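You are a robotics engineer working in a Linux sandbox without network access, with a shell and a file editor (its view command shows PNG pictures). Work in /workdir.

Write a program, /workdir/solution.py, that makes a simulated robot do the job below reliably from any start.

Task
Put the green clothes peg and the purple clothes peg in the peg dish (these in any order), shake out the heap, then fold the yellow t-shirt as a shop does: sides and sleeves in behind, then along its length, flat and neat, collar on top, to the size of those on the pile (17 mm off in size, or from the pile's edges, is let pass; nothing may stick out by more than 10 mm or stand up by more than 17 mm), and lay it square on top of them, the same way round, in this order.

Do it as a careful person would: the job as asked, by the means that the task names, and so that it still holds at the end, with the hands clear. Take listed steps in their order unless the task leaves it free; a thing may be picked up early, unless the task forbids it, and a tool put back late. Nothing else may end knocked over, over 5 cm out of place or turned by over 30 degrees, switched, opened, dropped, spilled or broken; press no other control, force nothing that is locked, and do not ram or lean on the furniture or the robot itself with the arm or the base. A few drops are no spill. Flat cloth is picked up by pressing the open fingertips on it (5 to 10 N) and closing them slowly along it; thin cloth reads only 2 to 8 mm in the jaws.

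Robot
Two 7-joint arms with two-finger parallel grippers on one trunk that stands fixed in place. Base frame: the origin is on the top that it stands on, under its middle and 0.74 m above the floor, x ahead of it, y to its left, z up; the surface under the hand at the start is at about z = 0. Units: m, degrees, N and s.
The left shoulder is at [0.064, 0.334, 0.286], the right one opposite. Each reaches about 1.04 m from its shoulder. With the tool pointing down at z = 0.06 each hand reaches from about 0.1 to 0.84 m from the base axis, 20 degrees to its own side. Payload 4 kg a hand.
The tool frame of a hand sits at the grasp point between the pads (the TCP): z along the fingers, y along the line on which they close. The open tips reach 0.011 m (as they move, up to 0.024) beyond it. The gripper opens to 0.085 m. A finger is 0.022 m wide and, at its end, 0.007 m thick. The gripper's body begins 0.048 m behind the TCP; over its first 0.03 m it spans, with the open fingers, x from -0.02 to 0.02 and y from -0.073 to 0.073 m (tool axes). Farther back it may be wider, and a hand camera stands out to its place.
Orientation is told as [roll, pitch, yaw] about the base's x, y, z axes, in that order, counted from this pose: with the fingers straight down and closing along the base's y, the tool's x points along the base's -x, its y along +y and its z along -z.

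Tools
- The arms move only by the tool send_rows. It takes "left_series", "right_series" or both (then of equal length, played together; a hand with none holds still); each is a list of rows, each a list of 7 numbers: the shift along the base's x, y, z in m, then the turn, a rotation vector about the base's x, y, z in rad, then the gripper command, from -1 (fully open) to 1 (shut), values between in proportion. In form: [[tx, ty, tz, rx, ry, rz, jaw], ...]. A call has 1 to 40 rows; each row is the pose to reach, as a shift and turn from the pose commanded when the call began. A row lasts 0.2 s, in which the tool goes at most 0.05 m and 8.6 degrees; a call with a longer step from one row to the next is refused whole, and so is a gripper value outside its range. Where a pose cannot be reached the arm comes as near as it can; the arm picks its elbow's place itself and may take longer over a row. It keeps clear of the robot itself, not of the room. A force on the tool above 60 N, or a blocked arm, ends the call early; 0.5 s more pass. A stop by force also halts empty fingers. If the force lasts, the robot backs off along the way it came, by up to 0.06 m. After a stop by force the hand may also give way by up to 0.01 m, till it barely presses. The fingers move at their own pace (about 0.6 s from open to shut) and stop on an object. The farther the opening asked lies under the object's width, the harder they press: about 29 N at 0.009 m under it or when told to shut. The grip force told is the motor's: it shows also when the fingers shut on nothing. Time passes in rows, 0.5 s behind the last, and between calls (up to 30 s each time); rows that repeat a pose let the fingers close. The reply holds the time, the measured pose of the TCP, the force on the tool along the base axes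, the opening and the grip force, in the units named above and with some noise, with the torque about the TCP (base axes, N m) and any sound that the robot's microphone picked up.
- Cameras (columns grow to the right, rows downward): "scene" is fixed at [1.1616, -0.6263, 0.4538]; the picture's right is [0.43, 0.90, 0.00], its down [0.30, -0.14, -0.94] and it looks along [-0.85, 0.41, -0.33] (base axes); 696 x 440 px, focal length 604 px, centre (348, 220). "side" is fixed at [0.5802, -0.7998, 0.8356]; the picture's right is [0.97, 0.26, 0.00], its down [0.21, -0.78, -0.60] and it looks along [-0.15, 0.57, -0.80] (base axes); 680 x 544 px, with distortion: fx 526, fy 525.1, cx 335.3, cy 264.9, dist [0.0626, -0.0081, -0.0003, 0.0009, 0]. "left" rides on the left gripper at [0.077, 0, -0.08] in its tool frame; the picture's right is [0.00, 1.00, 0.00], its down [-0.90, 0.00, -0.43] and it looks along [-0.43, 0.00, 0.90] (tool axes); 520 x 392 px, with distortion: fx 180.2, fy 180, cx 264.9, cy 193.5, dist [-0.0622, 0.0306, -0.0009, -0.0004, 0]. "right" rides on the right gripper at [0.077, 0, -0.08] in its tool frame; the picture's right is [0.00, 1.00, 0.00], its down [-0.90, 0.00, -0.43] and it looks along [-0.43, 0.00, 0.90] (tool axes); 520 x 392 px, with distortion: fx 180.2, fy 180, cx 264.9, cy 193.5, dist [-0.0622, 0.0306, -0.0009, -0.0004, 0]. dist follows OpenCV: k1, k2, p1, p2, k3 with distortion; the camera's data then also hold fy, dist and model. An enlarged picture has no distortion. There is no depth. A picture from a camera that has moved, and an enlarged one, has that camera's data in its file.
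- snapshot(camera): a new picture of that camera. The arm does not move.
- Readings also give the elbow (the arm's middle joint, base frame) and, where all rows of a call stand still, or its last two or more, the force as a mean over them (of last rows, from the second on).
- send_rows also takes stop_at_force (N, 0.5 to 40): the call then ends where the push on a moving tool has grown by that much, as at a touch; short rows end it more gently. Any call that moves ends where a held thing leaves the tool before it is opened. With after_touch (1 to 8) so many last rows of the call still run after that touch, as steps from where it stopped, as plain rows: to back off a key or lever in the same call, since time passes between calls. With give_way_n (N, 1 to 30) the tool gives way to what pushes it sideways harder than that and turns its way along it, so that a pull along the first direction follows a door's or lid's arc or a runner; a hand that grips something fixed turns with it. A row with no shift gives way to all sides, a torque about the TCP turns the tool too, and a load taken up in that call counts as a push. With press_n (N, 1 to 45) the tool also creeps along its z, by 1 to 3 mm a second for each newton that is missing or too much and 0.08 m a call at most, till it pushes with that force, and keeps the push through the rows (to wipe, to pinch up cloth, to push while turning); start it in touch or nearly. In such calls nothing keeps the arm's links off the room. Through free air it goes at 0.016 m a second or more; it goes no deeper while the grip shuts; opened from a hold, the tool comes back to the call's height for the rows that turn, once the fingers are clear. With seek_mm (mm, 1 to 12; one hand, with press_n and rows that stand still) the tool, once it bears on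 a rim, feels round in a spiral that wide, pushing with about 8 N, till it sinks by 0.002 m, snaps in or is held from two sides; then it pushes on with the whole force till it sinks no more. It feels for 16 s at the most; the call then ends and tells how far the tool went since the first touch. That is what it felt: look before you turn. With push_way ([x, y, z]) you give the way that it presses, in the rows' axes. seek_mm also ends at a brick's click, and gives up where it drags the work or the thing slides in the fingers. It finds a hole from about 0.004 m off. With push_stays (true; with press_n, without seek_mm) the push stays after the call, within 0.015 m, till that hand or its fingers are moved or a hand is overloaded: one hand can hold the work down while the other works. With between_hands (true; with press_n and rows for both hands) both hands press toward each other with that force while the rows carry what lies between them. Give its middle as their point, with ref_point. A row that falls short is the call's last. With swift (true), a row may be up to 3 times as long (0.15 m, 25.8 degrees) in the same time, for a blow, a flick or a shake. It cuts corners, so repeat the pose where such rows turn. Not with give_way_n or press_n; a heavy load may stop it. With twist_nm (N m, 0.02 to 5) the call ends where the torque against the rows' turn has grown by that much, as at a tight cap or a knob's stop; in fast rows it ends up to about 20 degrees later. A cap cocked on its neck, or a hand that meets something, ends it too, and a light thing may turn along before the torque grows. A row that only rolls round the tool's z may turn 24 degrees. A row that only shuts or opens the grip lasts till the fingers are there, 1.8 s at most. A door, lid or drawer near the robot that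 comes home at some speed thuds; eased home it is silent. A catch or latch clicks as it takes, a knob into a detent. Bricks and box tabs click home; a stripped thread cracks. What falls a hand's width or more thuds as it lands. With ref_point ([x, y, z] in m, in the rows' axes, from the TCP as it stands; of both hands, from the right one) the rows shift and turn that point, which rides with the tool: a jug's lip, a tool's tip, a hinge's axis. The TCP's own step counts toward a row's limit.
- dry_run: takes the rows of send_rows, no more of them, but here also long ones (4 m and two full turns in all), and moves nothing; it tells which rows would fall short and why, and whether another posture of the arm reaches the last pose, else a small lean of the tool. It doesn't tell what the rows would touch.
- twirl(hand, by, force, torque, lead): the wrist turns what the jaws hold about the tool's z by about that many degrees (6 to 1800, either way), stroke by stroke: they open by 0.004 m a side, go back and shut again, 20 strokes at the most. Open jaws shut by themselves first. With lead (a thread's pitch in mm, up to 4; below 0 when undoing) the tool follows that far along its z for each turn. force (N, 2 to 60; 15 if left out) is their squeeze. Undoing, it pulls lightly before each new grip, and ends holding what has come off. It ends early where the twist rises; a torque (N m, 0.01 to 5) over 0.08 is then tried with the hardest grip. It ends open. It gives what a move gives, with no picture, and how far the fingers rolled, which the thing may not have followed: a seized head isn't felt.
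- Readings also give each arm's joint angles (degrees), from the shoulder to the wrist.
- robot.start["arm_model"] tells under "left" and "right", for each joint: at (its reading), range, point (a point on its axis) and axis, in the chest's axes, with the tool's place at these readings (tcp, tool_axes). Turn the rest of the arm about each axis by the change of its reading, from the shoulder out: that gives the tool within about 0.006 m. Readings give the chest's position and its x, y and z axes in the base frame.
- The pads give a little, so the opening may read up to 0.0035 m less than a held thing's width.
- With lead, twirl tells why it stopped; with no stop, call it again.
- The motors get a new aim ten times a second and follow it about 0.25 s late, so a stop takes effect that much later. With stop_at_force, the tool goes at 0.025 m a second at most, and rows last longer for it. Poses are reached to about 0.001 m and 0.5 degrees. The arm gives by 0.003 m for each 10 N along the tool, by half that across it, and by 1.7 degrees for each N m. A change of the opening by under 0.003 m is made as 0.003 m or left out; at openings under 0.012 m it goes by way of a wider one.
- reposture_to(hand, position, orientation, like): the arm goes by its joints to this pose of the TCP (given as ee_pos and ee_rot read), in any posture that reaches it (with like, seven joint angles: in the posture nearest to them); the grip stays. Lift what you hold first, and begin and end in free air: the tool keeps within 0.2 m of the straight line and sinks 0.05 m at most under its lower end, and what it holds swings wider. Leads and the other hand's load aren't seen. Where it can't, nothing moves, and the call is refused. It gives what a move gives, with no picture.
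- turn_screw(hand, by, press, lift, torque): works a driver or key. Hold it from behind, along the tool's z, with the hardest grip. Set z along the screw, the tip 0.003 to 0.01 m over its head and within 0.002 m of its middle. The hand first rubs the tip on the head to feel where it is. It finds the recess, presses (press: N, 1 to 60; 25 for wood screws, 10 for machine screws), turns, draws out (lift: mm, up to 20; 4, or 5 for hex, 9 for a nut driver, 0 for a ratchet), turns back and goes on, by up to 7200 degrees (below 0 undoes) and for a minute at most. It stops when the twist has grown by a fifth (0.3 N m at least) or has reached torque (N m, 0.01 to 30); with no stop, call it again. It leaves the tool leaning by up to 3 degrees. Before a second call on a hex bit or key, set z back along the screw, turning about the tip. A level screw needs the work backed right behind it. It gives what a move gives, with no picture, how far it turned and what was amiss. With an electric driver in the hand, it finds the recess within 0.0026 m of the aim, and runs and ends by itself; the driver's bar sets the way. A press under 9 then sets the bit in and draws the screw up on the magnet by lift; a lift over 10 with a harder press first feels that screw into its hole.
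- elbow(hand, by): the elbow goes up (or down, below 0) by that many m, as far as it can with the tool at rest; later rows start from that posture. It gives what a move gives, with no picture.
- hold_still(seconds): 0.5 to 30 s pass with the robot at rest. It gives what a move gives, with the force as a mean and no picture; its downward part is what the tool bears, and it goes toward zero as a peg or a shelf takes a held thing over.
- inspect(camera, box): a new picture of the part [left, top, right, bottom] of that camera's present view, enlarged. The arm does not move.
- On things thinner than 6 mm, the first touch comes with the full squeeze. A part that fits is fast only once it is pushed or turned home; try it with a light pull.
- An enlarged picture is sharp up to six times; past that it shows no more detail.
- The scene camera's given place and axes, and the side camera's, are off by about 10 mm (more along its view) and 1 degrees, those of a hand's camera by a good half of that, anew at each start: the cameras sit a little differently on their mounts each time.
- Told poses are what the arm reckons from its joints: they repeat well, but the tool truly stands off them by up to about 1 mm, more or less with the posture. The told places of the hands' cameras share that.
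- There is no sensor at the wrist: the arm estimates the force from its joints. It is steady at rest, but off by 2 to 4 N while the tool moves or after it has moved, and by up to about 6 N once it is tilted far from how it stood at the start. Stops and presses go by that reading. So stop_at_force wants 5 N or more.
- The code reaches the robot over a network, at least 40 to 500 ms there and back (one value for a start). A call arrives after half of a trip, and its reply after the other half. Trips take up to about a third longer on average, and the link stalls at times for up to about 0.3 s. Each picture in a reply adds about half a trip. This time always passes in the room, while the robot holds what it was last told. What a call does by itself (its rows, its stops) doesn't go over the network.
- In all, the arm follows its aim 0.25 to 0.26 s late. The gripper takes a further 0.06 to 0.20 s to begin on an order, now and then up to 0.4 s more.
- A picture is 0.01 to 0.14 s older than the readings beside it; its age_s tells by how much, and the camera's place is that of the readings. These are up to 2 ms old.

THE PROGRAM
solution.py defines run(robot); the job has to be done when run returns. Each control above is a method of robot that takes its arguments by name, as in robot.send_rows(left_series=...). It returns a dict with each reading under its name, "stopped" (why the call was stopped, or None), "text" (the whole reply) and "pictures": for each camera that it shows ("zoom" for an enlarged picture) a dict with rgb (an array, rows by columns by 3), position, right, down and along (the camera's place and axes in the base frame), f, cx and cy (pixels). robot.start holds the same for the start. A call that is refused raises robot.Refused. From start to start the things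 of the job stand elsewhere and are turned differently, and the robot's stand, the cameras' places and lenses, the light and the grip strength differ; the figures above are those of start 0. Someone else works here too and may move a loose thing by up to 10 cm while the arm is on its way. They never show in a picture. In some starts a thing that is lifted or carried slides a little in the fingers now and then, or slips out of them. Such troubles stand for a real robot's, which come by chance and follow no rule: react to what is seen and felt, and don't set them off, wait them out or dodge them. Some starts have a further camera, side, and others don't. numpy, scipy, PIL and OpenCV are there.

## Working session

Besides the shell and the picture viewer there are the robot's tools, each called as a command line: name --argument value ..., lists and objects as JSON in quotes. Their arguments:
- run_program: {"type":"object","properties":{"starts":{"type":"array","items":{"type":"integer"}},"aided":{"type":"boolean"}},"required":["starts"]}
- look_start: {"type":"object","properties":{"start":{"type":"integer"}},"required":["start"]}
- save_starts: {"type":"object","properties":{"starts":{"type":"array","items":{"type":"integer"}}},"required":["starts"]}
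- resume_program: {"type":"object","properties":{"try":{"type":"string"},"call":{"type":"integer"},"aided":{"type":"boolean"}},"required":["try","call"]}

Start 0 reads:
time: 0.0
left_ee_pos: [0.4578, -0.0407, 0.3723]
left_ee_rot: [0.0, -0.1, 0.0]
left_wrist_force: [0.0, 0.0, 0.0]
left_moment: [0.0, 0.0, 0.0]
left_finger_gap: 0.0852
left_grasp_force: 0.1
left_joint angles: [41.7, 33.6, -2.8, 48.1, 1.6, 98.3, 136.3]
left_elbow: [0.2381, 0.179, 0.6359]
right_ee_pos: [0.3839, -0.4953, 0.365]
right_ee_rot: [0.0, 0.1, 0.0]
right_wrist_force: [0.0, 0.0, 0.0]
right_moment: [0.0, 0.0, 0.0]
right_finger_gap: 0.0852
right_grasp_force: 0.0
right_joint angles: [3.4, 7.2, 35.6, 89.2, -4.2, 85.0, -147.6]
right_elbow: [0.1169, -0.333, 0.7032]
chest position: [0.0001, -0.0001, 0.2857]
chest axes: [[1.0, 0.0, 0.0], [0.0, 1.0, 0.0], [0.0, 0.0, 1.0]]
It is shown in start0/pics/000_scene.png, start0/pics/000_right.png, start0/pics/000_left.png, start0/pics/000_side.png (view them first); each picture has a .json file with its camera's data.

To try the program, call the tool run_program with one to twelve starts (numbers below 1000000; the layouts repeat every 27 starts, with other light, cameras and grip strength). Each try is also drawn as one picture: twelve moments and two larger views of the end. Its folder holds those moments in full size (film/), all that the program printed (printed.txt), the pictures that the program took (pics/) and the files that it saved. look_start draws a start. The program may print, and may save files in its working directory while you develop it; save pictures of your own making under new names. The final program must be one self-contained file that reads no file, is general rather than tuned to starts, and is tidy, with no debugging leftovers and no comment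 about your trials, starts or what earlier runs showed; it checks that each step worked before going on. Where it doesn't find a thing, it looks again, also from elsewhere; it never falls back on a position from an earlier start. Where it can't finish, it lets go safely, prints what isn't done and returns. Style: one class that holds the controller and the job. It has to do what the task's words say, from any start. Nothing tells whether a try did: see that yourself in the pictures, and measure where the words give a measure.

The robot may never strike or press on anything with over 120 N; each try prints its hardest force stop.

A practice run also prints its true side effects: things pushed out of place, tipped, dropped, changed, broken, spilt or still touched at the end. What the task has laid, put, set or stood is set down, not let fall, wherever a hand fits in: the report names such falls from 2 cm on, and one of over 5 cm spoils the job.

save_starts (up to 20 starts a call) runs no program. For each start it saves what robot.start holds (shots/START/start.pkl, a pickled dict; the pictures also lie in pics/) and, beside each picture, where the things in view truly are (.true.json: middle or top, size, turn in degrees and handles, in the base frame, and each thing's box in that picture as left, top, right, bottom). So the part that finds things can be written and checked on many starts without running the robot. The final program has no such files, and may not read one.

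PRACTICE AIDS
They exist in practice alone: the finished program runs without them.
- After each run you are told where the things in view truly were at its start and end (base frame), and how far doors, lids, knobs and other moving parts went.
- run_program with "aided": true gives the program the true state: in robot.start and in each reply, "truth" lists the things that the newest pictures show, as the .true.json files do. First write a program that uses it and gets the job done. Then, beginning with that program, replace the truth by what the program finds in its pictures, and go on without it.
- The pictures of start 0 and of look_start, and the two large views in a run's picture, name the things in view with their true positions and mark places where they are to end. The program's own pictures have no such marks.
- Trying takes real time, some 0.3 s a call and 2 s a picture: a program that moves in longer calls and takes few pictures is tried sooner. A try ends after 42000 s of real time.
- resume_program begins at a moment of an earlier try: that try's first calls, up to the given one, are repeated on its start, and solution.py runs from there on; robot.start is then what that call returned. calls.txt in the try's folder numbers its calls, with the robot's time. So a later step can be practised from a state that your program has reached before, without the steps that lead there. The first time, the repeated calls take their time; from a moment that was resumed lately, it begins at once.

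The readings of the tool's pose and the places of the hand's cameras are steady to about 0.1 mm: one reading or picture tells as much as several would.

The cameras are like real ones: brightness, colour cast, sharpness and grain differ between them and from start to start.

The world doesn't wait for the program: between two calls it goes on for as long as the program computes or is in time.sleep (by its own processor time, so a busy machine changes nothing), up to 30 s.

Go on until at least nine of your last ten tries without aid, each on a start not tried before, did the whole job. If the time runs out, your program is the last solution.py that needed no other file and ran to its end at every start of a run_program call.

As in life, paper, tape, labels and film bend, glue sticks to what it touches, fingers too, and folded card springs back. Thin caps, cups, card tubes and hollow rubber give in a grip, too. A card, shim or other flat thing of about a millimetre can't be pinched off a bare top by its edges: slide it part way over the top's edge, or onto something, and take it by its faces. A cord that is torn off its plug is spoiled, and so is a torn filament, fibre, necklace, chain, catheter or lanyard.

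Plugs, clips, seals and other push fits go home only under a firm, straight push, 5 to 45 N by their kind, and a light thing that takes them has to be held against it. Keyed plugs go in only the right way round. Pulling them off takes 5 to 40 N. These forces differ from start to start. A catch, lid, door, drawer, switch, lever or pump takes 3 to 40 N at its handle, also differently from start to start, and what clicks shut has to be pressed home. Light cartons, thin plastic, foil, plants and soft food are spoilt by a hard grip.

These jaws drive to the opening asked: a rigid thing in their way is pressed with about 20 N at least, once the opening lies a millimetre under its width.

```bash
cd /workdir; ls -laR . | head -60; cat start0/pics/*.json; nproc; free -g; python3 -c "import cv2, scipy, numpy, sys; print(cv2.__version__, scipy.__version__, numpy.__version__, sys.version)"
```

```text
.:
total 16
drwxr-xr-x  4 agent agent 4096 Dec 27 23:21 .
drwxr-xr-x 22 root  root  4096 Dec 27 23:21 ..
drwxr-xr-x  2 agent agent 4096 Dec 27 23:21 pics
drwxr-xr-x  3 agent agent 4096 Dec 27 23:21 start0

./pics:
total 8
drwxr-xr-x 2 agent agent 4096 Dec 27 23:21 .
drwxr-xr-x 4 agent agent 4096 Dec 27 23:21 ..

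./start0:
total 12
drwxr-xr-x 3 agent agent 4096 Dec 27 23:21 .
drwxr-xr-x 4 agent agent 4096 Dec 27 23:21 ..
drwxr-xr-x 2 agent agent 4096 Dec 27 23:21 pics

./start0/pics:
total 1872
drwxr-xr-x 2 agent agent   4096 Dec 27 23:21 .
drwxr-xr-x 3 agent agent   4096 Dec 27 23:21 ..
-rw-r--r-- 1 agent agent    278 Jan  1  1970 000_left.json
-rw-r--r-- 1 agent agent 369978 Jan  1  1970 000_left.png
-rw-r--r-- 1 agent agent    274 Jan  1  1970 000_right.json
-rw-r--r-- 1 agent agent 335047 Jan  1  1970 000_right.png
-rw-r--r-- 1 agent agent    197 Jan  1  1970 000_scene.json
-rw-r--r-- 1 agent agent 549263 Jan  1  1970 000_scene.png
-rw-r--r-- 1 agent agent    276 Jan  1  1970 000_side.json
-rw-r--r-- 1 agent agent 630370 Jan  1  1970 000_side.png
{"position": [0.3816, -0.0416, 0.4521], "right": [0.0007, 1.0, -0.0003], "down": [0.9031, -0.0005, 0.4295], "along": [0.4295, -0.0006, -0.9031], "f": 180.2, "cx": 264.9, "cy": 193.5, "fy": 180.0, "dist": [-0.0622, 0.0306, -0.0009, -0.0004, 0], "model": "radial", "age_s": 0.081}{"position": [0.3063, -0.4954, 0.4461], "right": [-0.0007, 1.0, 0.0003], "down": [0.9038, 0.0005, 0.428], "along": [0.428, 0.0006, -0.9038], "f": 180.2, "cx": 264.9, "cy": 193.5, "fy": 180.0, "dist": [-0.0622, 0.0306, -0.0009, -0.0004, 0], "model": "radial", "age_s": 0.069}{"position": [1.1616, -0.6263, 0.4538], "right": [0.4332, 0.9013, 0.0], "down": [0.3017, -0.145, -0.9423], "along": [-0.8493, 0.4082, -0.3347], "f": 604.4, "cx": 348.0, "cy": 220.0, "age_s": 0.084}{"position": [0.5802, -0.7998, 0.8356], "right": [0.9657, 0.2596, 0.0], "down": [0.2086, -0.7759, -0.5954], "along": [-0.1546, 0.575, -0.8034], "f": 526.0, "cx": 335.3, "cy": 264.9, "fy": 525.1, "dist": [0.0626, -0.0081, -0.0003, 0.0009, 0], "model": "radial", "age_s": 0.079}2
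               total        used        free      shared  buff/cache   available
Mem:               3           0           3           0           0           3
Swap:              0           0           0
4.12.0 1.16.1 2.3.5 3.13.15 (main, Aug  5 2026, 12:25:43) [GCC 15.3.0]
```

View /workdir/start0/pics/000_scene.png

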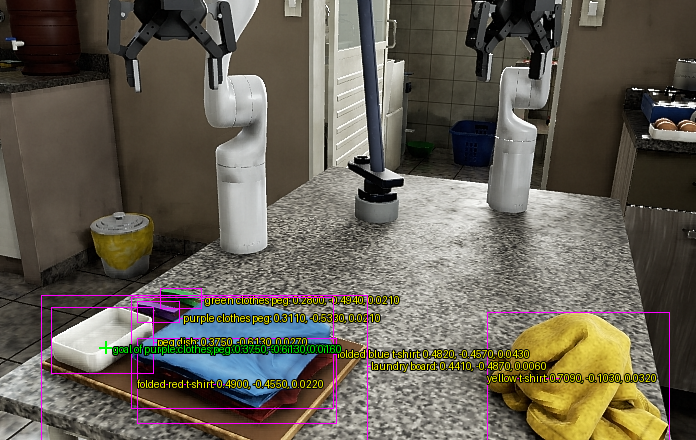

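View /workdir/start0/pics/000_side.png

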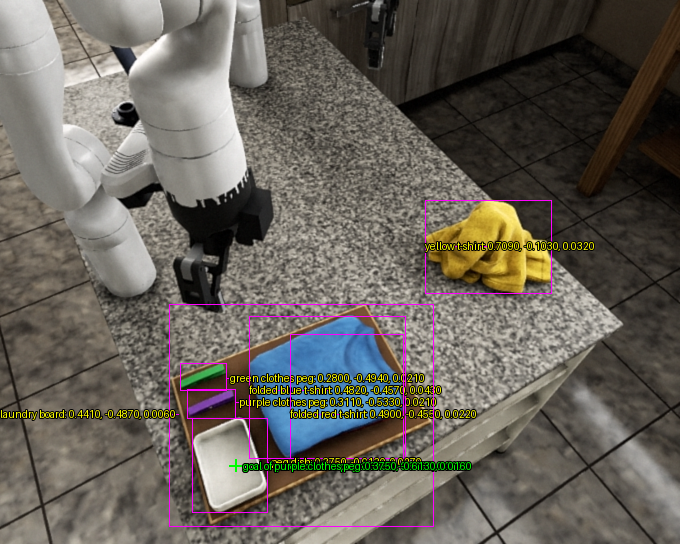

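View /workdir/start0/pics/000_left.png

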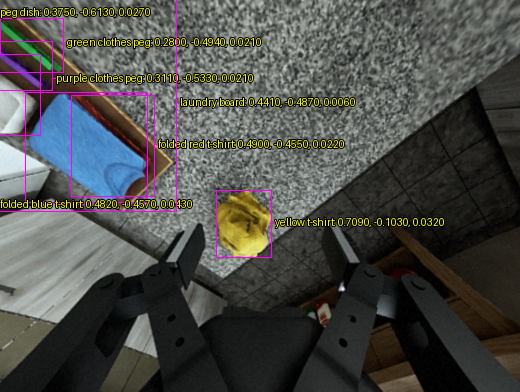

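View /workdir/start0/pics/000_right.png

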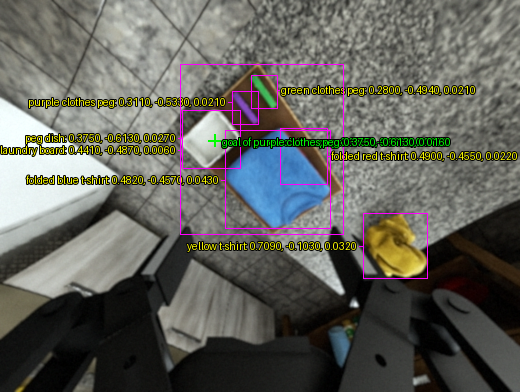

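save_starts --starts '[0,1,2,3,4,5,6,7,8,9,10,11,12,13,14,15,16,17,18,19]'

```text
shots/0: start.pkl, pics/000_scene.true.json, pics/000_right.true.json, pics/000_left.true.json, pics/000_side.true.json
shots/1: start.pkl, pics/000_scene.true.json, pics/000_right.true.json, pics/000_left.true.json, pics/000_side.true.json
shots/2: start.pkl, pics/000_scene.true.json, pics/000_right.true.json, pics/000_left.true.json, pics/000_side.true.json
shots/3: start.pkl, pics/000_scene.true.json, pics/000_right.true.json, pics/000_left.true.json, pics/000_side.true.json
shots/4: start.pkl, pics/000_scene.true.json, pics/000_right.true.json, pics/000_left.true.json, pics/000_side.true.json
shots/5: start.pkl, pics/000_scene.true.json, pics/000_right.true.json, pics/000_left.true.json, pics/000_side.true.json
shots/6: start.pkl, pics/000_scene.true.json, pics/000_right.true.json, pics/000_left.true.json, pics/000_side.true.json
shots/7: start.pkl, pics/000_scene.true.json, pics/000_right.true.json, pics/000_left.true.json, pics/000_side.true.json
shots/8: start.pkl, pics/000_scene.true.json, pics/000_right.true.json, pics/000_left.true.json, pics/000_side.true.json
shots/9: start.pkl, pics/000_scene.true.json, pics/000_right.true.json, pics/000_left.true.json, pics/000_side.true.json
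shots/10: start.pkl, pics/000_scene.true.json, pics/000_right.true.json, pics/000_left.true.json, pics/000_side.true.json
shots/11: start.pkl, pics/000_scene.true.json, pics/000_right.true.json, pics/000_left.true.json, pics/000_side.true.json
shots/12: start.pkl, pics/000_scene.true.json, pics/000_right.true.json, pics/000_left.true.json, pics/000_side.true.json
shots/13: start.pkl, pics/000_scene.true.json, pics/000_right.true.json, pics/000_left.true.json, pics/000_side.true.json
shots/14: start.pkl, pics/000_scene.true.json, pics/000_right.true.json, pics/000_left.true.json, pics/000_side.true.json
shots/15: start.pkl, pics/000_scene.true.json, pics/000_right.true.json, pics/000_left.true.json, pics/000_side.true.json
shots/16: start.pkl, pics/000_scene.true.json, pics/000_right.true.json, pics/000_left.true.json, pics/000_side.true.json
shots/17: start.pkl, pics/000_scene.true.json, pics/000_right.true.json, pics/000_left.true.json, pics/000_side.true.json
shots/18: start.pkl, pics/000_scene.true.json, pics/000_right.true.json, pics/000_left.true.json, pics/000_side.true.json
shots/19: start.pkl, pics/000_scene.true.json, pics/000_right.true.json, pics/000_left.true.json, pics/000_side.true.json
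```

save_starts --starts '[20,21,22,23,24,25,26,27,28,29,30,31,32,33,34,35,36,37,38,39]'

```text
shots/20: start.pkl, pics/000_scene.true.json, pics/000_right.true.json, pics/000_left.true.json, pics/000_side.true.json
shots/21: start.pkl, pics/000_scene.true.json, pics/000_right.true.json, pics/000_left.true.json, pics/000_side.true.json
shots/22: start.pkl, pics/000_scene.true.json, pics/000_right.true.json, pics/000_left.true.json, pics/000_side.true.json
shots/23: start.pkl, pics/000_scene.true.json, pics/000_right.true.json, pics/000_left.true.json, pics/000_side.true.json
shots/24: start.pkl, pics/000_scene.true.json, pics/000_right.true.json, pics/000_left.true.json, pics/000_side.true.json
shots/25: start.pkl, pics/000_scene.true.json, pics/000_right.true.json, pics/000_left.true.json, pics/000_side.true.json
shots/26: start.pkl, pics/000_scene.true.json, pics/000_right.true.json, pics/000_left.true.json, pics/000_side.true.json
shots/27: start.pkl, pics/000_scene.true.json, pics/000_right.true.json, pics/000_left.true.json, pics/000_side.true.json
shots/28: start.pkl, pics/000_scene.true.json, pics/000_right.true.json, pics/000_left.true.json, pics/000_side.true.json
shots/29: start.pkl, pics/000_scene.true.json, pics/000_right.true.json, pics/000_left.true.json, pics/000_side.true.json
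shots/30: start.pkl, pics/000_scene.true.json, pics/000_right.true.json, pics/000_left.true.json, pics/000_side.true.json
shots/31: start.pkl, pics/000_scene.true.json, pics/000_right.true.json, pics/000_left.true.json, pics/000_side.true.json
shots/32: start.pkl, pics/000_scene.true.json, pics/000_right.true.json, pics/000_left.true.json, pics/000_side.true.json
shots/33: start.pkl, pics/000_scene.true.json, pics/000_right.true.json, pics/000_left.true.json, pics/000_side.true.json
shots/34: start.pkl, pics/000_scene.true.json, pics/000_right.true.json, pics/000_left.true.json, pics/000_side.true.json
shots/35: start.pkl, pics/000_scene.true.json, pics/000_right.true.json, pics/000_left.true.json, pics/000_side.true.json
shots/36: start.pkl, pics/000_scene.true.json, pics/000_right.true.json, pics/000_left.true.json, pics/000_side.true.json
shots/37: start.pkl, pics/000_scene.true.json, pics/000_right.true.json, pics/000_left.true.json, pics/000_side.true.json
shots/38: start.pkl, pics/000_scene.true.json, pics/000_right.true.json, pics/000_left.true.json, pics/000_side.true.json
shots/39: start.pkl, pics/000_scene.true.json, pics/000_right.true.json, pics/000_left.true.json, pics/000_side.true.json
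```

```bash
cd /workdir; ls shots/0 shots/0/pics; cat shots/0/pics/000_side.true.json; echo; python3 -c "
import pickle, numpy as np
s=pickle.load(open('shots/0/start.pkl','rb'))
for k,v in s.items():
    if k=='pictures':
        for c,p in v.items(): print(c,{a:(b.shape if a=='rgb' else b) for a,b in p.items()})
    else: print(k,':',v)
"
```

```text
shots/0:
pics
start.pkl

shots/0/pics:
000_left.json
000_left.png
000_left.true.json
000_right.json
000_right.png
000_right.true.json
000_scene.json
000_scene.png
000_scene.true.json
000_side.json
000_side.png
000_side.true.json
{"time_s": 0.0, "things": [{"name": "green clothes peg", "centre": [0.28, -0.494, 0.021], "size": [0.012, 0.072, 0.018], "yaw": -51.0, "tilt": 0, "foot_top_z": [0.012, 0.03], "box": [180, 363, 226, 390]}, {"name": "peg dish", "top": [0.375, -0.613, 0.016], "size": [0.1, 0.07], "yaw": 129.0}, {"name": "purple clothes peg", "centre": [0.311, -0.533, 0.021], "size": [0.012, 0.072, 0.018], "yaw": -51.0, "tilt": 0, "foot_top_z": [0.012, 0.03], "box": [187, 389, 235, 418]}, {"name": "yellow t-shirt", "centre": [0.709, -0.103, 0.032], "corners": [[0.604, -0.145, 0.004], [0.829, -0.146, 0.008], [0.808, -0.058, 0.002], [0.588, -0.09, 0.003]], "top_z": 0.111, "own_corners": [[0.66, -0.165, 0.001], [0.702, -0.106, 0.001], [0.816, -0.132, 0.001], [0.615, -0.093, 0.001]], "lies_open": 0.2, "neck": [0.782, -0.056, 0.005], "box": [425, 200, 551, 293]}, {"name": "folded blue t-shirt", "centre": [0.482, -0.457, 0.043], "size": [0.189, 0.229, 0.021], "yaw": -51.0, "tilt": 0, "foot_top_z": [0.033, 0.054], "box": [249, 316, 405, 458]}, {"name": "folded red t-shirt", "centre": [0.49, -0.455, 0.022], "size": [0.189, 0.229, 0.021], "yaw": -52.0, "tilt": 0, "foot_top_z": [0.01, 0.034], "box": [290, 334, 403, 458]}, {"name":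 "laundry board", "centre": [0.441, -0.487, 0.006], "size": [0.24, 0.36, 0.012], "yaw": -51.0, "tilt": 0, "foot_top_z": [0.0, 0.012], "box": [169, 304, 433, 526]}, {"name": "peg dish", "centre": [0.375, -0.613, 0.027], "size": [0.11, 0.08, 0.03], "yaw": -51.0, "tilt": 0, "foot_top_z": [0.012, 0.042], "box": [192, 418, 267, 512]}]}
stopped : None
text : time: 0.0
left_ee_pos: [0.4578, -0.0407, 0.3723]
left_ee_rot: [0.0, -0.1, 0.0]
left_wrist_force: [0.0, 0.0, 0.0]
left_moment: [0.0, 0.0, 0.0]
left_finger_gap: 0.0852
left_grasp_force: 0.1
left_joint angles: [41.7, 33.6, -2.8, 48.1, 1.6, 98.3, 136.3]
left_elbow: [0.2381, 0.179, 0.6359]
right_ee_pos: [0.3839, -0.4953, 0.365]
right_ee_rot: [0.0, 0.1, 0.0]
right_wrist_force: [0.0, 0.0, 0.0]
right_moment: [0.0, 0.0, 0.0]
right_finger_gap: 0.0852
right_grasp_force: 0.0
right_joint angles: [3.4, 7.2, 35.6, 89.2, -4.2, 85.0, -147.6]
right_elbow: [0.1169, -0.333, 0.7032]
chest position: [0.0001, -0.0001, 0.2857]
chest axes: [[1.0, 0.0, 0.0], [0.0, 1.0, 0.0], [0.0, 0.0, 1.0]]
time : 0.0
left_ee_pos : [0.4578, -0.0407, 0.3723]
left_ee_rot : [0.0, -0.1, 0.0]
left_wrist_force : [0.0, 0.0, 0.0]
left_moment : [0.0, 0.0, 0.0]
left_finger_gap : 0.0852
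left_grasp_force : 0.1
left_joint angles : [41.7, 33.6, -2.8, 48.1, 1.6, 98.3, 136.3]
left_elbow : [0.2381, 0.179, 0.6359]
right_ee_pos : [0.3839, -0.4953, 0.365]
right_ee_rot : [0.0, 0.1, 0.0]
right_wrist_force : [0.0, 0.0, 0.0]
right_moment : [0.0, 0.0, 0.0]
right_finger_gap : 0.0852
right_grasp_force : 0.0
right_joint angles : [3.4, 7.2, 35.6, 89.2, -4.2, 85.0, -147.6]
right_elbow : [0.1169, -0.333, 0.7032]
chest position : [0.0001, -0.0001, 0.2857]
chest axes : [[1.0, 0.0, 0.0], [0.0, 1.0, 0.0], [0.0, 0.0, 1.0]]
scene {'position': array([ 1.1616, -0.6263,  0.4538]), 'right': array([0.4332, 0.9013, 0.    ]), 'down': array([ 0.3017, -0.145 , -0.9423]), 'along': array([-0.8493,  0.4082, -0.3347]), 'f': 604.4, 'cx': 348.0, 'cy': 220.0, 'age_s': 0.084, 'rgb': (440, 696, 3)}
right {'position': array([ 0.3063, -0.4954,  0.4461]), 'right': array([-7.e-04,  1.e+00,  3.e-04]), 'down': array([9.038e-01, 5.000e-04, 4.280e-01]), 'along': array([ 4.280e-01,  6.000e-04, -9.038e-01]), 'f': 180.2, 'cx': 264.9, 'cy': 193.5, 'fy': 180.0, 'dist': array([-0.0622,  0.0306, -0.0009, -0.0004,  0.    ]), 'model': 'radial', 'age_s': 0.069, 'rgb': (392, 520, 3)}
left {'position': array([ 0.3816, -0.0416,  0.4521]), 'right': array([ 7.e-04,  1.e+00, -3.e-04]), 'down': array([ 9.031e-01, -5.000e-04,  4.295e-01]), 'along': array([ 4.295e-01, -6.000e-04, -9.031e-01]), 'f': 180.2, 'cx': 264.9, 'cy': 193.5, 'fy': 180.0, 'dist': array([-0.0622,  0.0306, -0.0009, -0.0004,  0.    ]), 'model': 'radial', 'age_s': 0.081, 'rgb': (392, 520, 3)}
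side {'position': array([ 0.5802, -0.7998,  0.8356]), 'right': array([0.9657, 0.2596, 0.    ]), 'down': array([ 0.2086, -0.7759, -0.5954]), 'along': array([-0.1546,  0.575 , -0.8034]), 'f': 526.0, 'cx': 335.3, 'cy': 264.9, 'fy': 525.1, 'dist': array([ 0.0626, -0.0081, -0.0003,  0.0009,  0.    ]), 'model': 'radial', 'age_s': 0.079, 'rgb': (544, 680, 3)}
arm_model : {'left': {'at': [41.66, 33.64, -2.82, 48.09, 1.62, 98.27, 136.25], 'range': [[-175.0, 175.0], [-126.0, 126.0], [-175.0, 175.0], [2.0, 145.0], [-175.0, 175.0], [-117.0, 117.0], [-175.0, 175.0]], 'point': [[0.06, 0.33, -0.1283], [0.0636, 0.334, 0.0], [0.1549, 0.2613, 0.1752], [0.2375, 0.1793, 0.3505], [0.382, 0.032, 0.3808], [0.4576, -0.0407, 0.3961], [0.4576, -0.0407, 0.2286]], 'axis': [[0.0, 0.0, -1.0], [0.6647, 0.7471, 0.0], [0.4139, -0.3682, 0.8325], [0.6945, 0.719, -0.0272], [0.7145, -0.6846, 0.1444], [0.6918, 0.7221, 0.0008], [0.001, 0.0002, -1.0]], 'slides': [False, False, False, False, False, False, False], 'tcp': [0.4578, -0.0407, 0.0866], 'tool_axes': [[-1.0, 0.0004, -0.001], [0.0004, 1.0, 0.0002], [0.001, 0.0002, -1.0]]}, 'right': {'at': [3.41, 7.17, 35.65, 89.25, -4.18, 84.99, -147.56], 'range': [[-175.0, 175.0], [-126.0, 126.0], [-175.0, 175.0], [2.0, 145.0], [-175.0, 175.0], [-117.0, 117.0], [-175.0, 175.0]], 'point': [[0.06, -0.33, -0.1283], [0.0603, -0.3354, 0.0], [0.0869, -0.3402, 0.2088], [0.1165, -0.3332, 0.417], [0.2952, -0.4391, 0.3982], [0.3844, -0.4955, 0.3888], [0.3843, -0.4953, 0.2213]], 'axis': [[0.0, 0.0, 1.0], [-0.0594, 0.9982, 0.0], [-0.1246, -0.0074, -0.9922], [0.529, 0.8455, -0.0728], [-0.841, 0.5337, 0.0884], [0.5358, 0.8443, -0.0002], [0.001, -0.0004, 1.0]], 'slides': [False, False, False, False, False, False, False], 'tcp': [0.3842, -0.4952, 0.0793], 'tool_axes': [[-1.0, -0.0008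, 0.001], [-0.0008, 1.0, 0.0004], [-0.001, 0.0004, -1.0]]}}
```

```bash
cd /workdir; mkdir -p dev view; cat > dev/montage.py <<'E'
import pickle, numpy as np, cv2, sys
def mont(ims, cols, scale=1.0):
    h=max(i.shape[0] for i in ims); w=max(i.shape[1] for i in ims)
    rows=(len(ims)+cols-1)//cols
    M=np.zeros((rows*h,cols*w,3),np.uint8)
    for k,i in enumerate(ims):
        M[k//cols*h:k//cols*h+i.shape[0],k%cols*w:k%cols*w+i.shape[1]]=i
    if scale!=1: M=cv2.resize(M,None,fx=scale,fy=scale,interpolation=cv2.INTER_AREA)
    return M
if __name__=='__main__':
    for cam in ['side','scene']:
      for a in (0,):
        ims=[]
        for s in range(27):
            d=pickle.load(open(f'shots/{s}/start.pkl','rb'))
            im=d['pictures'][cam]['rgb'][:,:,::-1].copy()
            cv2.putText(im,str(s),(10,50),0,1.8,(0,0,255),4)
            ims.append(im)
        cv2.imwrite(f'view/m_{cam}.png',mont(ims,6,0.48))
E
python3 dev/montage.py
python3 - <<'E'
import json,glob,pickle
for s in range(40):
    T={}
    for f in glob.glob(f'/workdir/shots/{s}/pics/*.true.json'):
        d=json.load(open(f))
        for t in (d if isinstance(d,list) else d.get('things',d)):
            T[t['name']]=t
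    print(s)
    if s<27:
      for n,t in T.items(): print('   ',{k:v for k,v in t.items() if k not in('box',)})
    if s>2: break
E
```

```text
0
    {'name': 'green clothes peg', 'centre': [0.28, -0.494, 0.021], 'size': [0.012, 0.072, 0.018], 'yaw': -51.0, 'tilt': 0, 'foot_top_z': [0.012, 0.03]}
    {'name': 'peg dish', 'centre': [0.375, -0.613, 0.027], 'size': [0.11, 0.08, 0.03], 'yaw': -51.0, 'tilt': 0, 'foot_top_z': [0.012, 0.042]}
    {'name': 'purple clothes peg', 'centre': [0.311, -0.533, 0.021], 'size': [0.012, 0.072, 0.018], 'yaw': -51.0, 'tilt': 0, 'foot_top_z': [0.012, 0.03]}
    {'name': 'yellow t-shirt', 'centre': [0.709, -0.103, 0.032], 'corners': [[0.604, -0.145, 0.004], [0.829, -0.146, 0.008], [0.808, -0.058, 0.002], [0.588, -0.09, 0.003]], 'top_z': 0.111, 'own_corners': [[0.66, -0.165, 0.001], [0.702, -0.106, 0.001], [0.816, -0.132, 0.001], [0.615, -0.093, 0.001]], 'lies_open': 0.2, 'neck': [0.782, -0.056, 0.005]}
    {'name': 'folded blue t-shirt', 'centre': [0.482, -0.457, 0.043], 'size': [0.189, 0.229, 0.021], 'yaw': -51.0, 'tilt': 0, 'foot_top_z': [0.033, 0.054]}
    {'name': 'folded red t-shirt', 'centre': [0.49, -0.455, 0.022], 'size': [0.189, 0.229, 0.021], 'yaw': -52.0, 'tilt': 0, 'foot_top_z': [0.01, 0.034]}
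    {'name': 'laundry board', 'centre': [0.441, -0.487, 0.006], 'size': [0.24, 0.36, 0.012], 'yaw': -51.0, 'tilt': 0, 'foot_top_z': [0.0, 0.012]}
1
    {'name': 'green clothes peg', 'centre': [0.4, -0.325, 0.021], 'size': [0.012, 0.072, 0.018], 'yaw': 0.0, 'tilt': 0, 'foot_top_z': [0.012, 0.03]}
    {'name': 'peg dish', 'centre': [0.552, -0.325, 0.027], 'size': [0.11, 0.08, 0.03], 'yaw': 0.0, 'tilt': 0, 'foot_top_z': [0.012, 0.042]}
    {'name': 'purple clothes peg', 'centre': [0.45, -0.325, 0.021], 'size': [0.012, 0.072, 0.018], 'yaw': 0.0, 'tilt': 0, 'foot_top_z': [0.012, 0.03]}
    {'name': 'yellow t-shirt', 'centre': [0.504, 0.26, 0.032], 'corners': [[0.421, 0.183, 0.004], [0.632, 0.263, 0.008], [0.572, 0.341, 0.002], [0.386, 0.229, 0.003]], 'top_z': 0.111, 'own_corners': [[0.48, 0.184, 0.001], [0.499, 0.255, 0.001], [0.614, 0.271, 0.001], [0.413, 0.236, 0.001]], 'lies_open': 0.21, 'neck': [0.556, 0.33, 0.005]}
    {'name': 'folded blue t-shirt', 'centre': [0.497, -0.144, 0.043], 'size': [0.189, 0.229, 0.021], 'yaw': 1.0, 'tilt': 0, 'foot_top_z': [0.033, 0.054]}
    {'name': 'laundry board', 'centre': [0.495, -0.195, 0.006], 'size': [0.24, 0.36, 0.012], 'yaw': 0.0, 'tilt': 0, 'foot_top_z': [0.0, 0.012]}
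    {'name': 'folded red t-shirt', 'centre': [0.495, -0.136, 0.022], 'size': [0.189, 0.229, 0.021], 'yaw': -1.0, 'tilt': 0, 'foot_top_z': [0.01, 0.034]}
2
    {'name': 'green clothes peg', 'centre': [0.277, -0.633, 0.021], 'size': [0.012, 0.072, 0.018], 'yaw': -41.0, 'tilt': 0, 'foot_top_z': [0.012, 0.03]}
    {'name': 'peg dish', 'centre': [0.391, -0.733, 0.027], 'size': [0.11, 0.08, 0.03], 'yaw': -41.0, 'tilt': 0, 'foot_top_z': [0.012, 0.042]}
    {'name': 'purple clothes peg', 'centre': [0.314, -0.666, 0.021], 'size': [0.012, 0.072, 0.018], 'yaw': -41.0, 'tilt': 0, 'foot_top_z': [0.012, 0.03]}
    {'name': 'yellow t-shirt', 'centre': [0.688, -0.235, 0.032], 'corners': [[0.576, -0.248, 0.004], [0.793, -0.307, 0.008], [0.796, -0.217, 0.002], [0.574, -0.191, 0.003]], 'top_z': 0.111, 'own_corners': [[0.624, -0.282, 0.001], [0.681, -0.235, 0.001], [0.784, -0.29, 0.001], [0.6, -0.201, 0.001]], 'lies_open': 0.21, 'neck': [0.771, -0.207, 0.005]}
    {'name': 'laundry board', 'centre': [0.434, -0.598, 0.006], 'size': [0.24, 0.36, 0.012], 'yaw': -41.0, 'tilt': 0, 'foot_top_z': [0.0, 0.012]}
    {'name': 'folded blue t-shirt', 'centre': [0.47, -0.56, 0.043], 'size': [0.189, 0.229, 0.021], 'yaw': -41.0, 'tilt': 0, 'foot_top_z': [0.033, 0.054]}
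    {'name': 'folded red t-shirt', 'centre': [0.473, -0.55, 0.022], 'size': [0.189, 0.229, 0.021], 'yaw': -42.0, 'tilt': 0, 'foot_top_z': [0.01, 0.034]}
3
    {'name': 'green clothes peg', 'centre': [0.506, -0.321, 0.021], 'size': [0.012, 0.072, 0.018], 'yaw': 22.0, 'tilt': 0, 'foot_top_z': [0.012, 0.03]}
    {'name': 'peg dish', 'centre': [0.648, -0.265, 0.027], 'size': [0.11, 0.08, 0.03], 'yaw': 22.0, 'tilt': 0, 'foot_top_z': [0.012, 0.042]}
    {'name': 'purple clothes peg', 'centre': [0.553, -0.302, 0.021], 'size': [0.012, 0.072, 0.018], 'yaw': 22.0, 'tilt': 0, 'foot_top_z': [0.012, 0.03]}
    {'name': 'yellow t-shirt', 'centre': [0.557, 0.213, 0.032], 'corners': [[0.545, 0.101, 0.004], [0.651, 0.299, 0.008], [0.564, 0.322, 0.002], [0.489, 0.112, 0.003]], 'top_z': 0.111, 'own_corners': [[0.589, 0.141, 0.001], [0.556, 0.206, 0.001], [0.633, 0.294, 0.001], [0.504, 0.135, 0.001]], 'lies_open': 0.21, 'neck': [0.549, 0.3, 0.005]}
    {'name': 'folded blue t-shirt', 'centre': [0.53, -0.116, 0.043], 'size': [0.189, 0.229, 0.021], 'yaw': 22.0, 'tilt': 0, 'foot_top_z': [0.033, 0.054]}
    {'name': 'folded red t-shirt', 'centre': [0.527, -0.11, 0.022], 'size': [0.189, 0.229, 0.021], 'yaw': 21.0, 'tilt': 0, 'foot_top_z': [0.01, 0.034]}
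    {'name': 'laundry board', 'centre': [0.547, -0.165, 0.006], 'size': [0.24, 0.36, 0.012], 'yaw': 22.0, 'tilt': 0, 'foot_top_z': [0.0, 0.012]}
```

View /workdir/view/m_side.png

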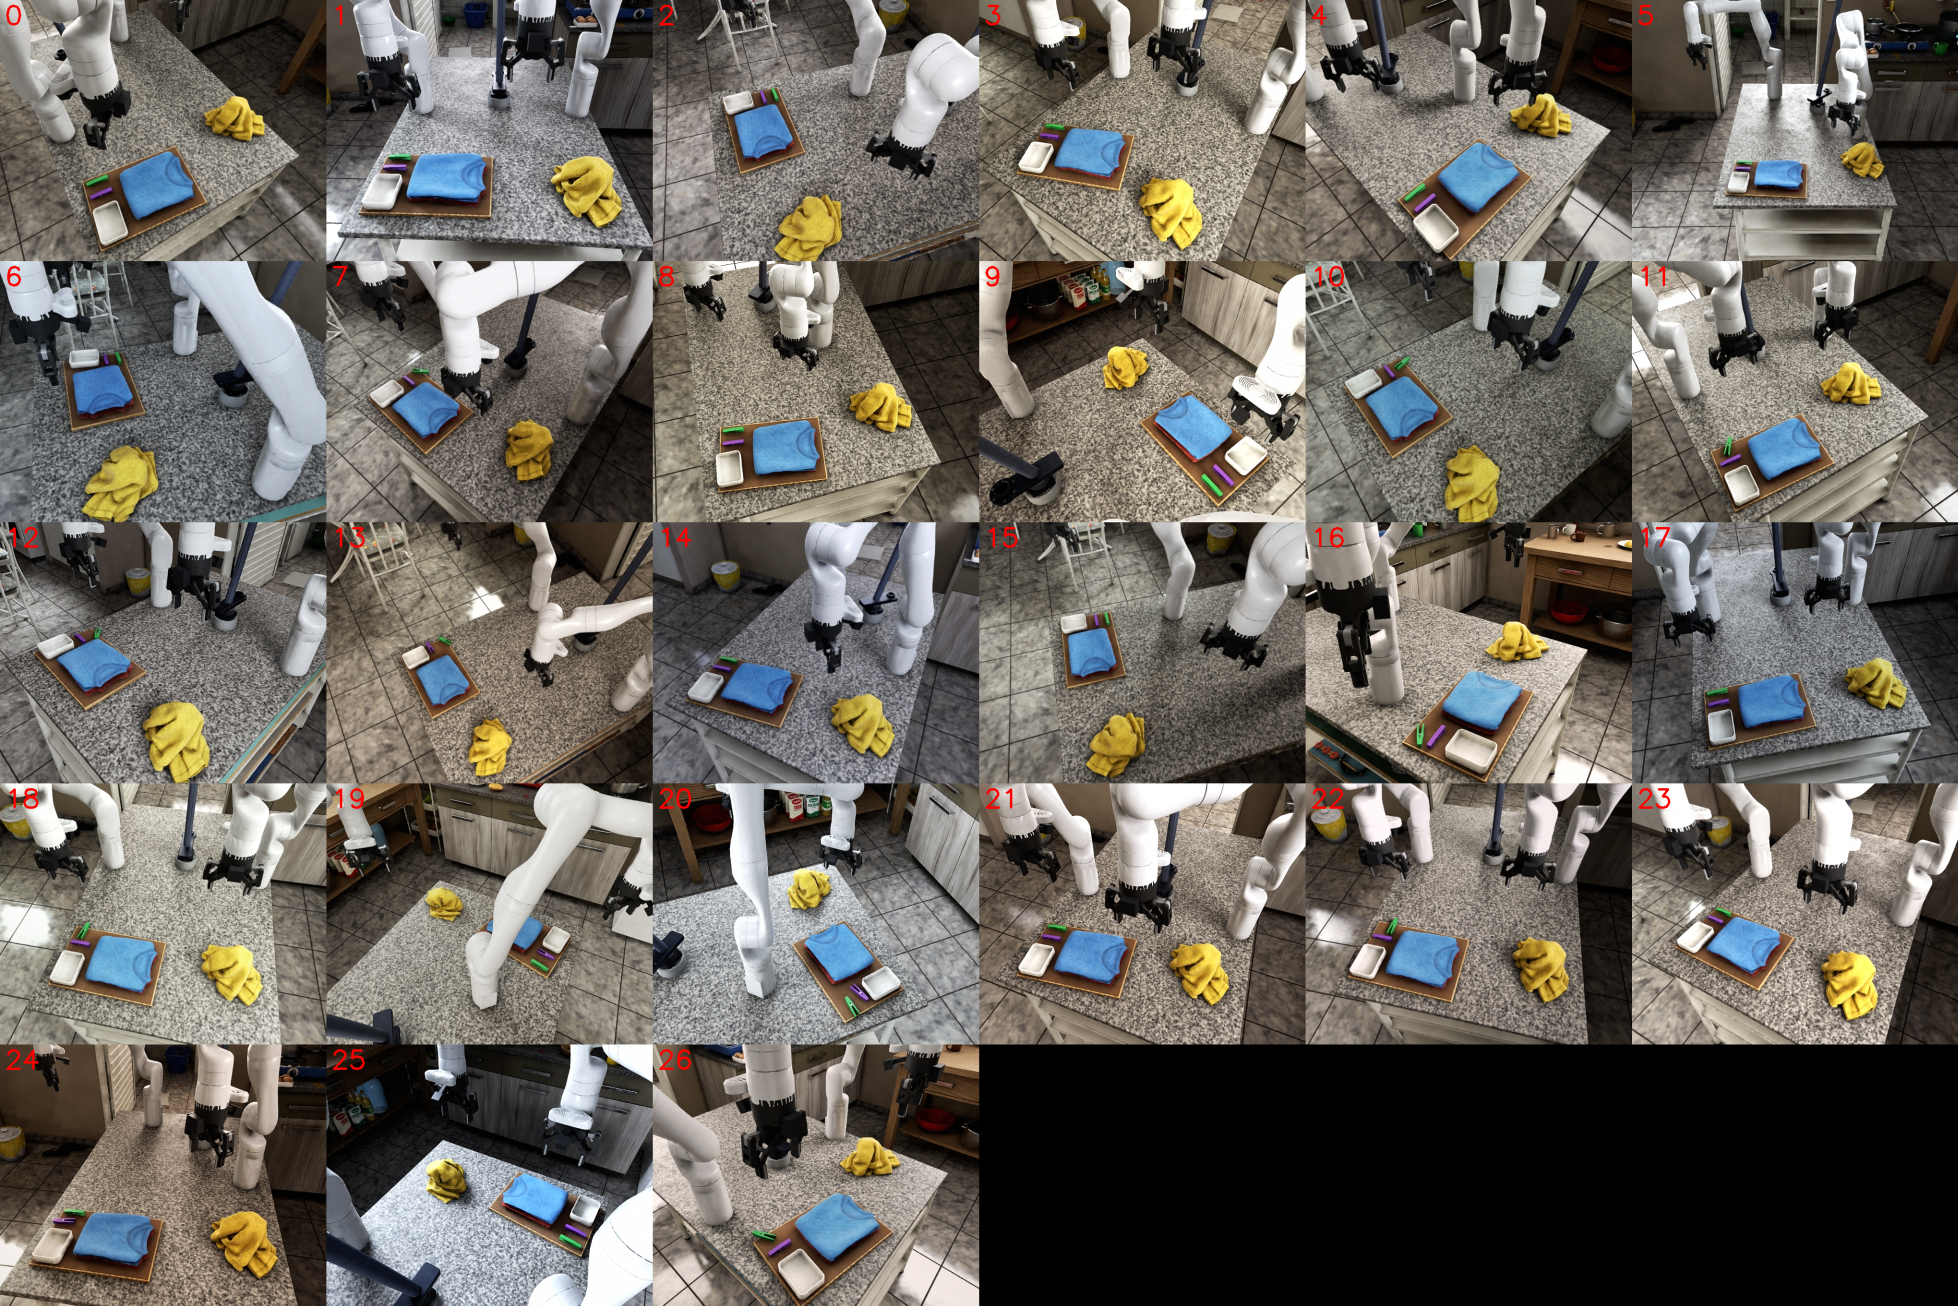

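View /workdir/view/m_scene.png

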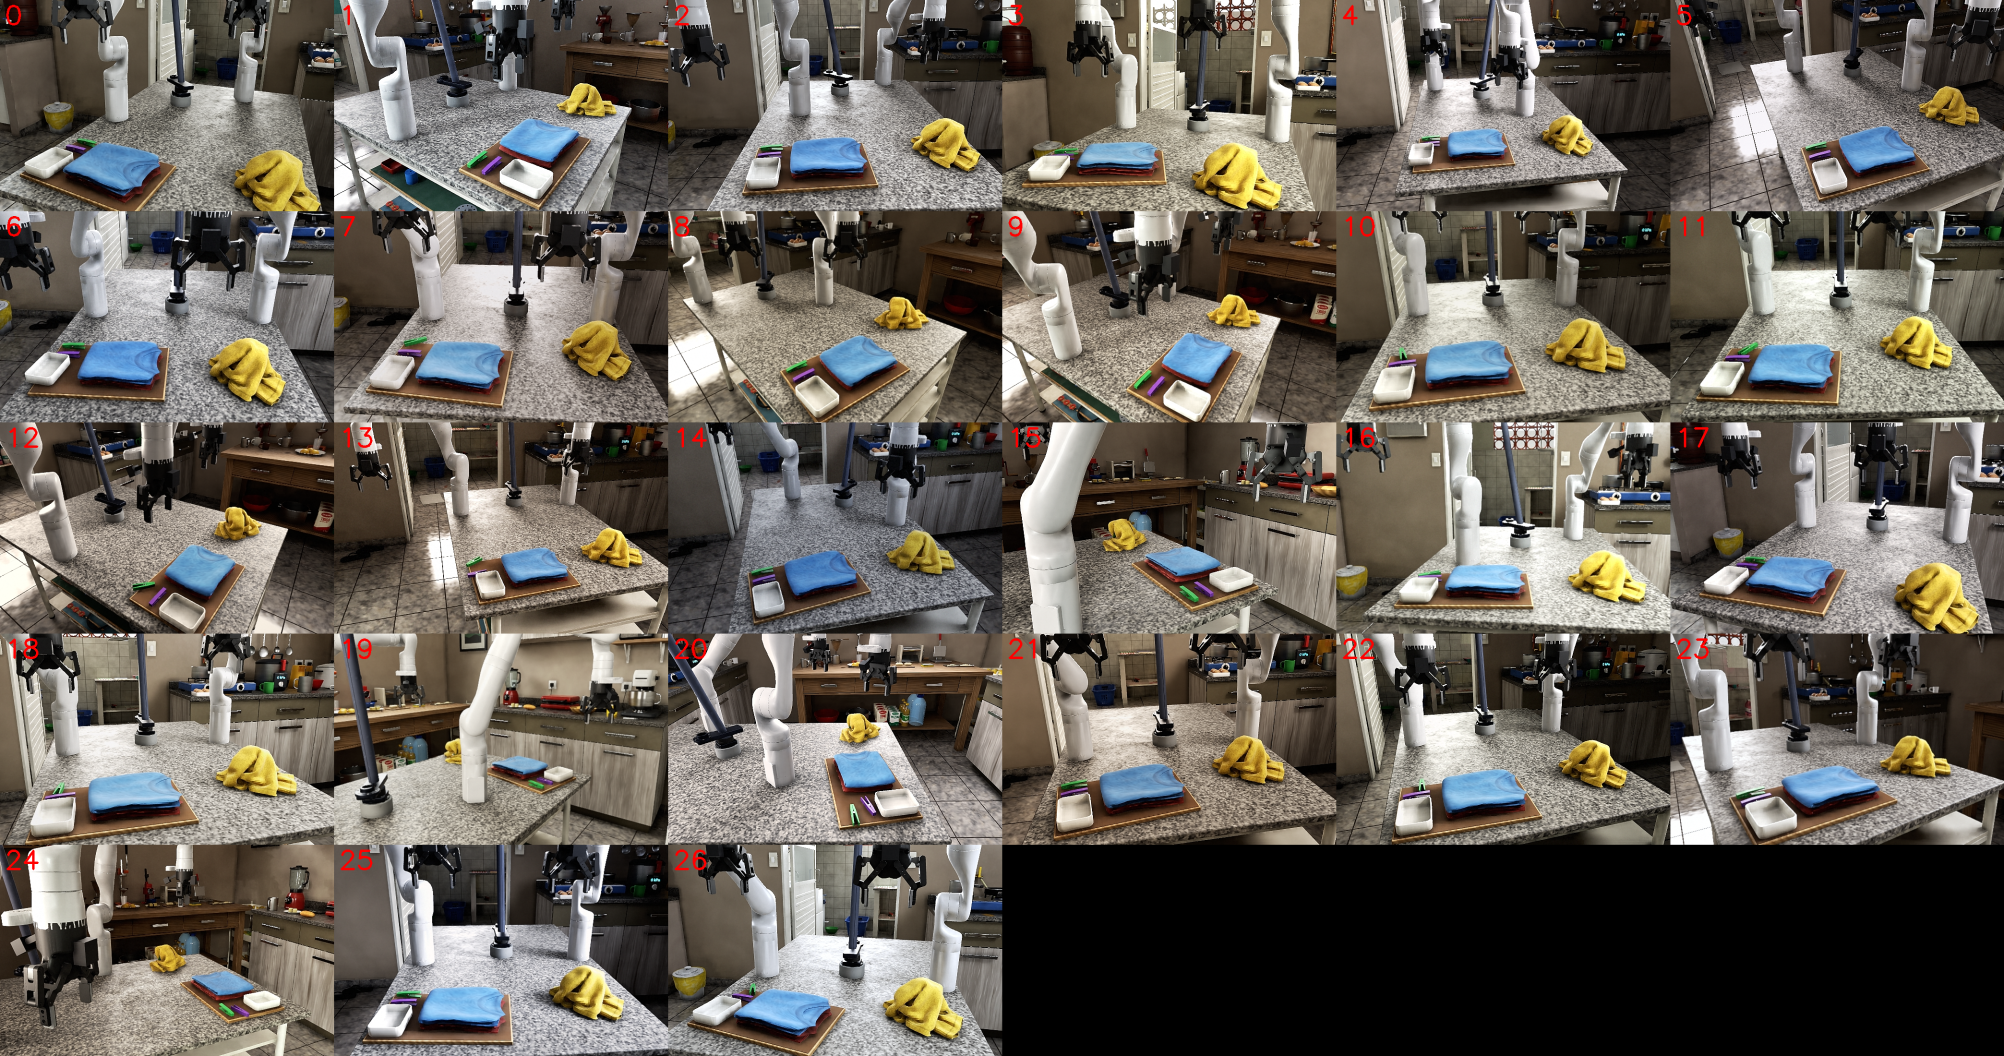

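```bash
cd /workdir; python3 - <<'E'
import json,glob,pickle, numpy as np
for s in range(40):
    T={}
    for f in glob.glob(f'/workdir/shots/{s}/pics/*.true.json'):
        d=json.load(open(f))
        for t in d['things']:
            if 'centre' in t: T[t['name']]=t
    d=pickle.load(open(f'shots/{s}/start.pkl','rb'))
    b=T['laundry board']; y=T['yellow t-shirt']
    a=np.radians(b['yaw']); R=np.array([[np.cos(a),np.sin(a)],[-np.sin(a),np.cos(a)]])
    rel=lambda t: np.round(R@(np.array(t['centre'][:2])-b['centre'][:2]),3).tolist()
    print(s,'board',b['centre'],b['yaw'],'heap',y['centre'],rel(y),y['top_z'],y['lies_open'], 'cams',list(d['pictures']), 'L',d['left_ee_pos'],'R',d['right_ee_pos'])
    print('     ',[(n.replace(' t-shirt','').replace(' clothes',''),rel(t),t['yaw']-b['yaw'],t['size']) for n,t in sorted(T.items()) if n not in('laundry board','yellow t-shirt')])
E
```

```text
0 board [0.441, -0.487, 0.006] -51.0 heap [0.709, -0.103, 0.032] [-0.13, 0.45] 0.111 0.2 cams ['scene', 'right', 'left', 'side'] L [0.4578, -0.0407, 0.3723] R [0.3839, -0.4953, 0.365]
      [('folded blue', [0.002, 0.051], 0.0, [0.189, 0.229, 0.021]), ('folded red', [0.006, 0.058], -1.0, [0.189, 0.229, 0.021]), ('green peg', [-0.096, -0.13], 0.0, [0.012, 0.072, 0.018]), ('peg dish', [0.056, -0.131], 0.0, [0.11, 0.08, 0.03]), ('purple peg', [-0.046, -0.13], 0.0, [0.012, 0.072, 0.018])]
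1 board [0.495, -0.195, 0.006] 0.0 heap [0.504, 0.26, 0.032] [0.009, 0.455] 0.111 0.21 cams ['scene', 'right', 'left', 'side'] L [0.4538, 0.0731, 0.3466] R [0.4694, -0.274, 0.2634]
      [('folded blue', [0.002, 0.051], 1.0, [0.189, 0.229, 0.021]), ('folded red', [0.0, 0.059], -1.0, [0.189, 0.229, 0.021]), ('green peg', [-0.095, -0.13], 0.0, [0.012, 0.072, 0.018]), ('peg dish', [0.057, -0.13], 0.0, [0.11, 0.08, 0.03]), ('purple peg', [-0.045, -0.13], 0.0, [0.012, 0.072, 0.018])]
2 board [0.434, -0.598, 0.006] -41.0 heap [0.688, -0.235, 0.032] [-0.046, 0.441] 0.111 0.21 cams ['scene', 'right', 'left', 'side'] L [0.5355, -0.0908, 0.2707] R [0.2071, -0.7813, 0.2718]
      [('folded blue', [0.002, 0.052], 0.0, [0.189, 0.229, 0.021]), ('folded red', [-0.002, 0.062], -1.0, [0.189, 0.229, 0.021]), ('green peg', [-0.096, -0.129], 0.0, [0.012, 0.072, 0.018]), ('peg dish', [0.056, -0.13], 0.0, [0.11, 0.08, 0.03]), ('purple peg', [-0.046, -0.13], 0.0, [0.012, 0.072, 0.018])]
3 board [0.547, -0.165, 0.006] 22.0 heap [0.557, 0.213, 0.032] [0.151, 0.347] 0.111 0.21 cams ['scene', 'right', 'left', 'side'] L [0.3669, 0.0832, 0.3515] R [0.4936, -0.2279, 0.2732]
      [('folded blue', [0.003, 0.052], 0.0, [0.189, 0.229, 0.021]), ('folded red', [0.002, 0.058], -1.0, [0.189, 0.229, 0.021]), ('green peg', [-0.096, -0.129], 0.0, [0.012, 0.072, 0.018]), ('peg dish', [0.056, -0.131], 0.0, [0.11, 0.08, 0.03]), ('purple peg', [-0.046, -0.129], 0.0, [0.012, 0.072, 0.018])]
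4 board [0.528, 0.339, 0.006] 44.0 heap [0.213, 0.629, 0.032] [-0.025, 0.427] 0.111 0.21 cams ['scene', 'right', 'left', 'side'] L [0.4177, 0.4674, 0.2722] R [0.3745, 0.0384, 0.2862]
      [('folded blue', [0.003, 0.052], 1.0, [0.189, 0.229, 0.021]), ('folded red', [0.001, 0.059], 0.0, [0.189, 0.229, 0.021]), ('green peg', [-0.094, -0.13], 0.0, [0.012, 0.072, 0.018]), ('peg dish', [0.037, -0.155], -181.0, [0.11, 0.08, 0.03]), ('purple peg', [-0.044, -0.13], 0.0, [0.012, 0.072, 0.018])]Traceback (most recent call last):
  File "<stdin>", line 9, in <module>
KeyError: 'laundry board'
```

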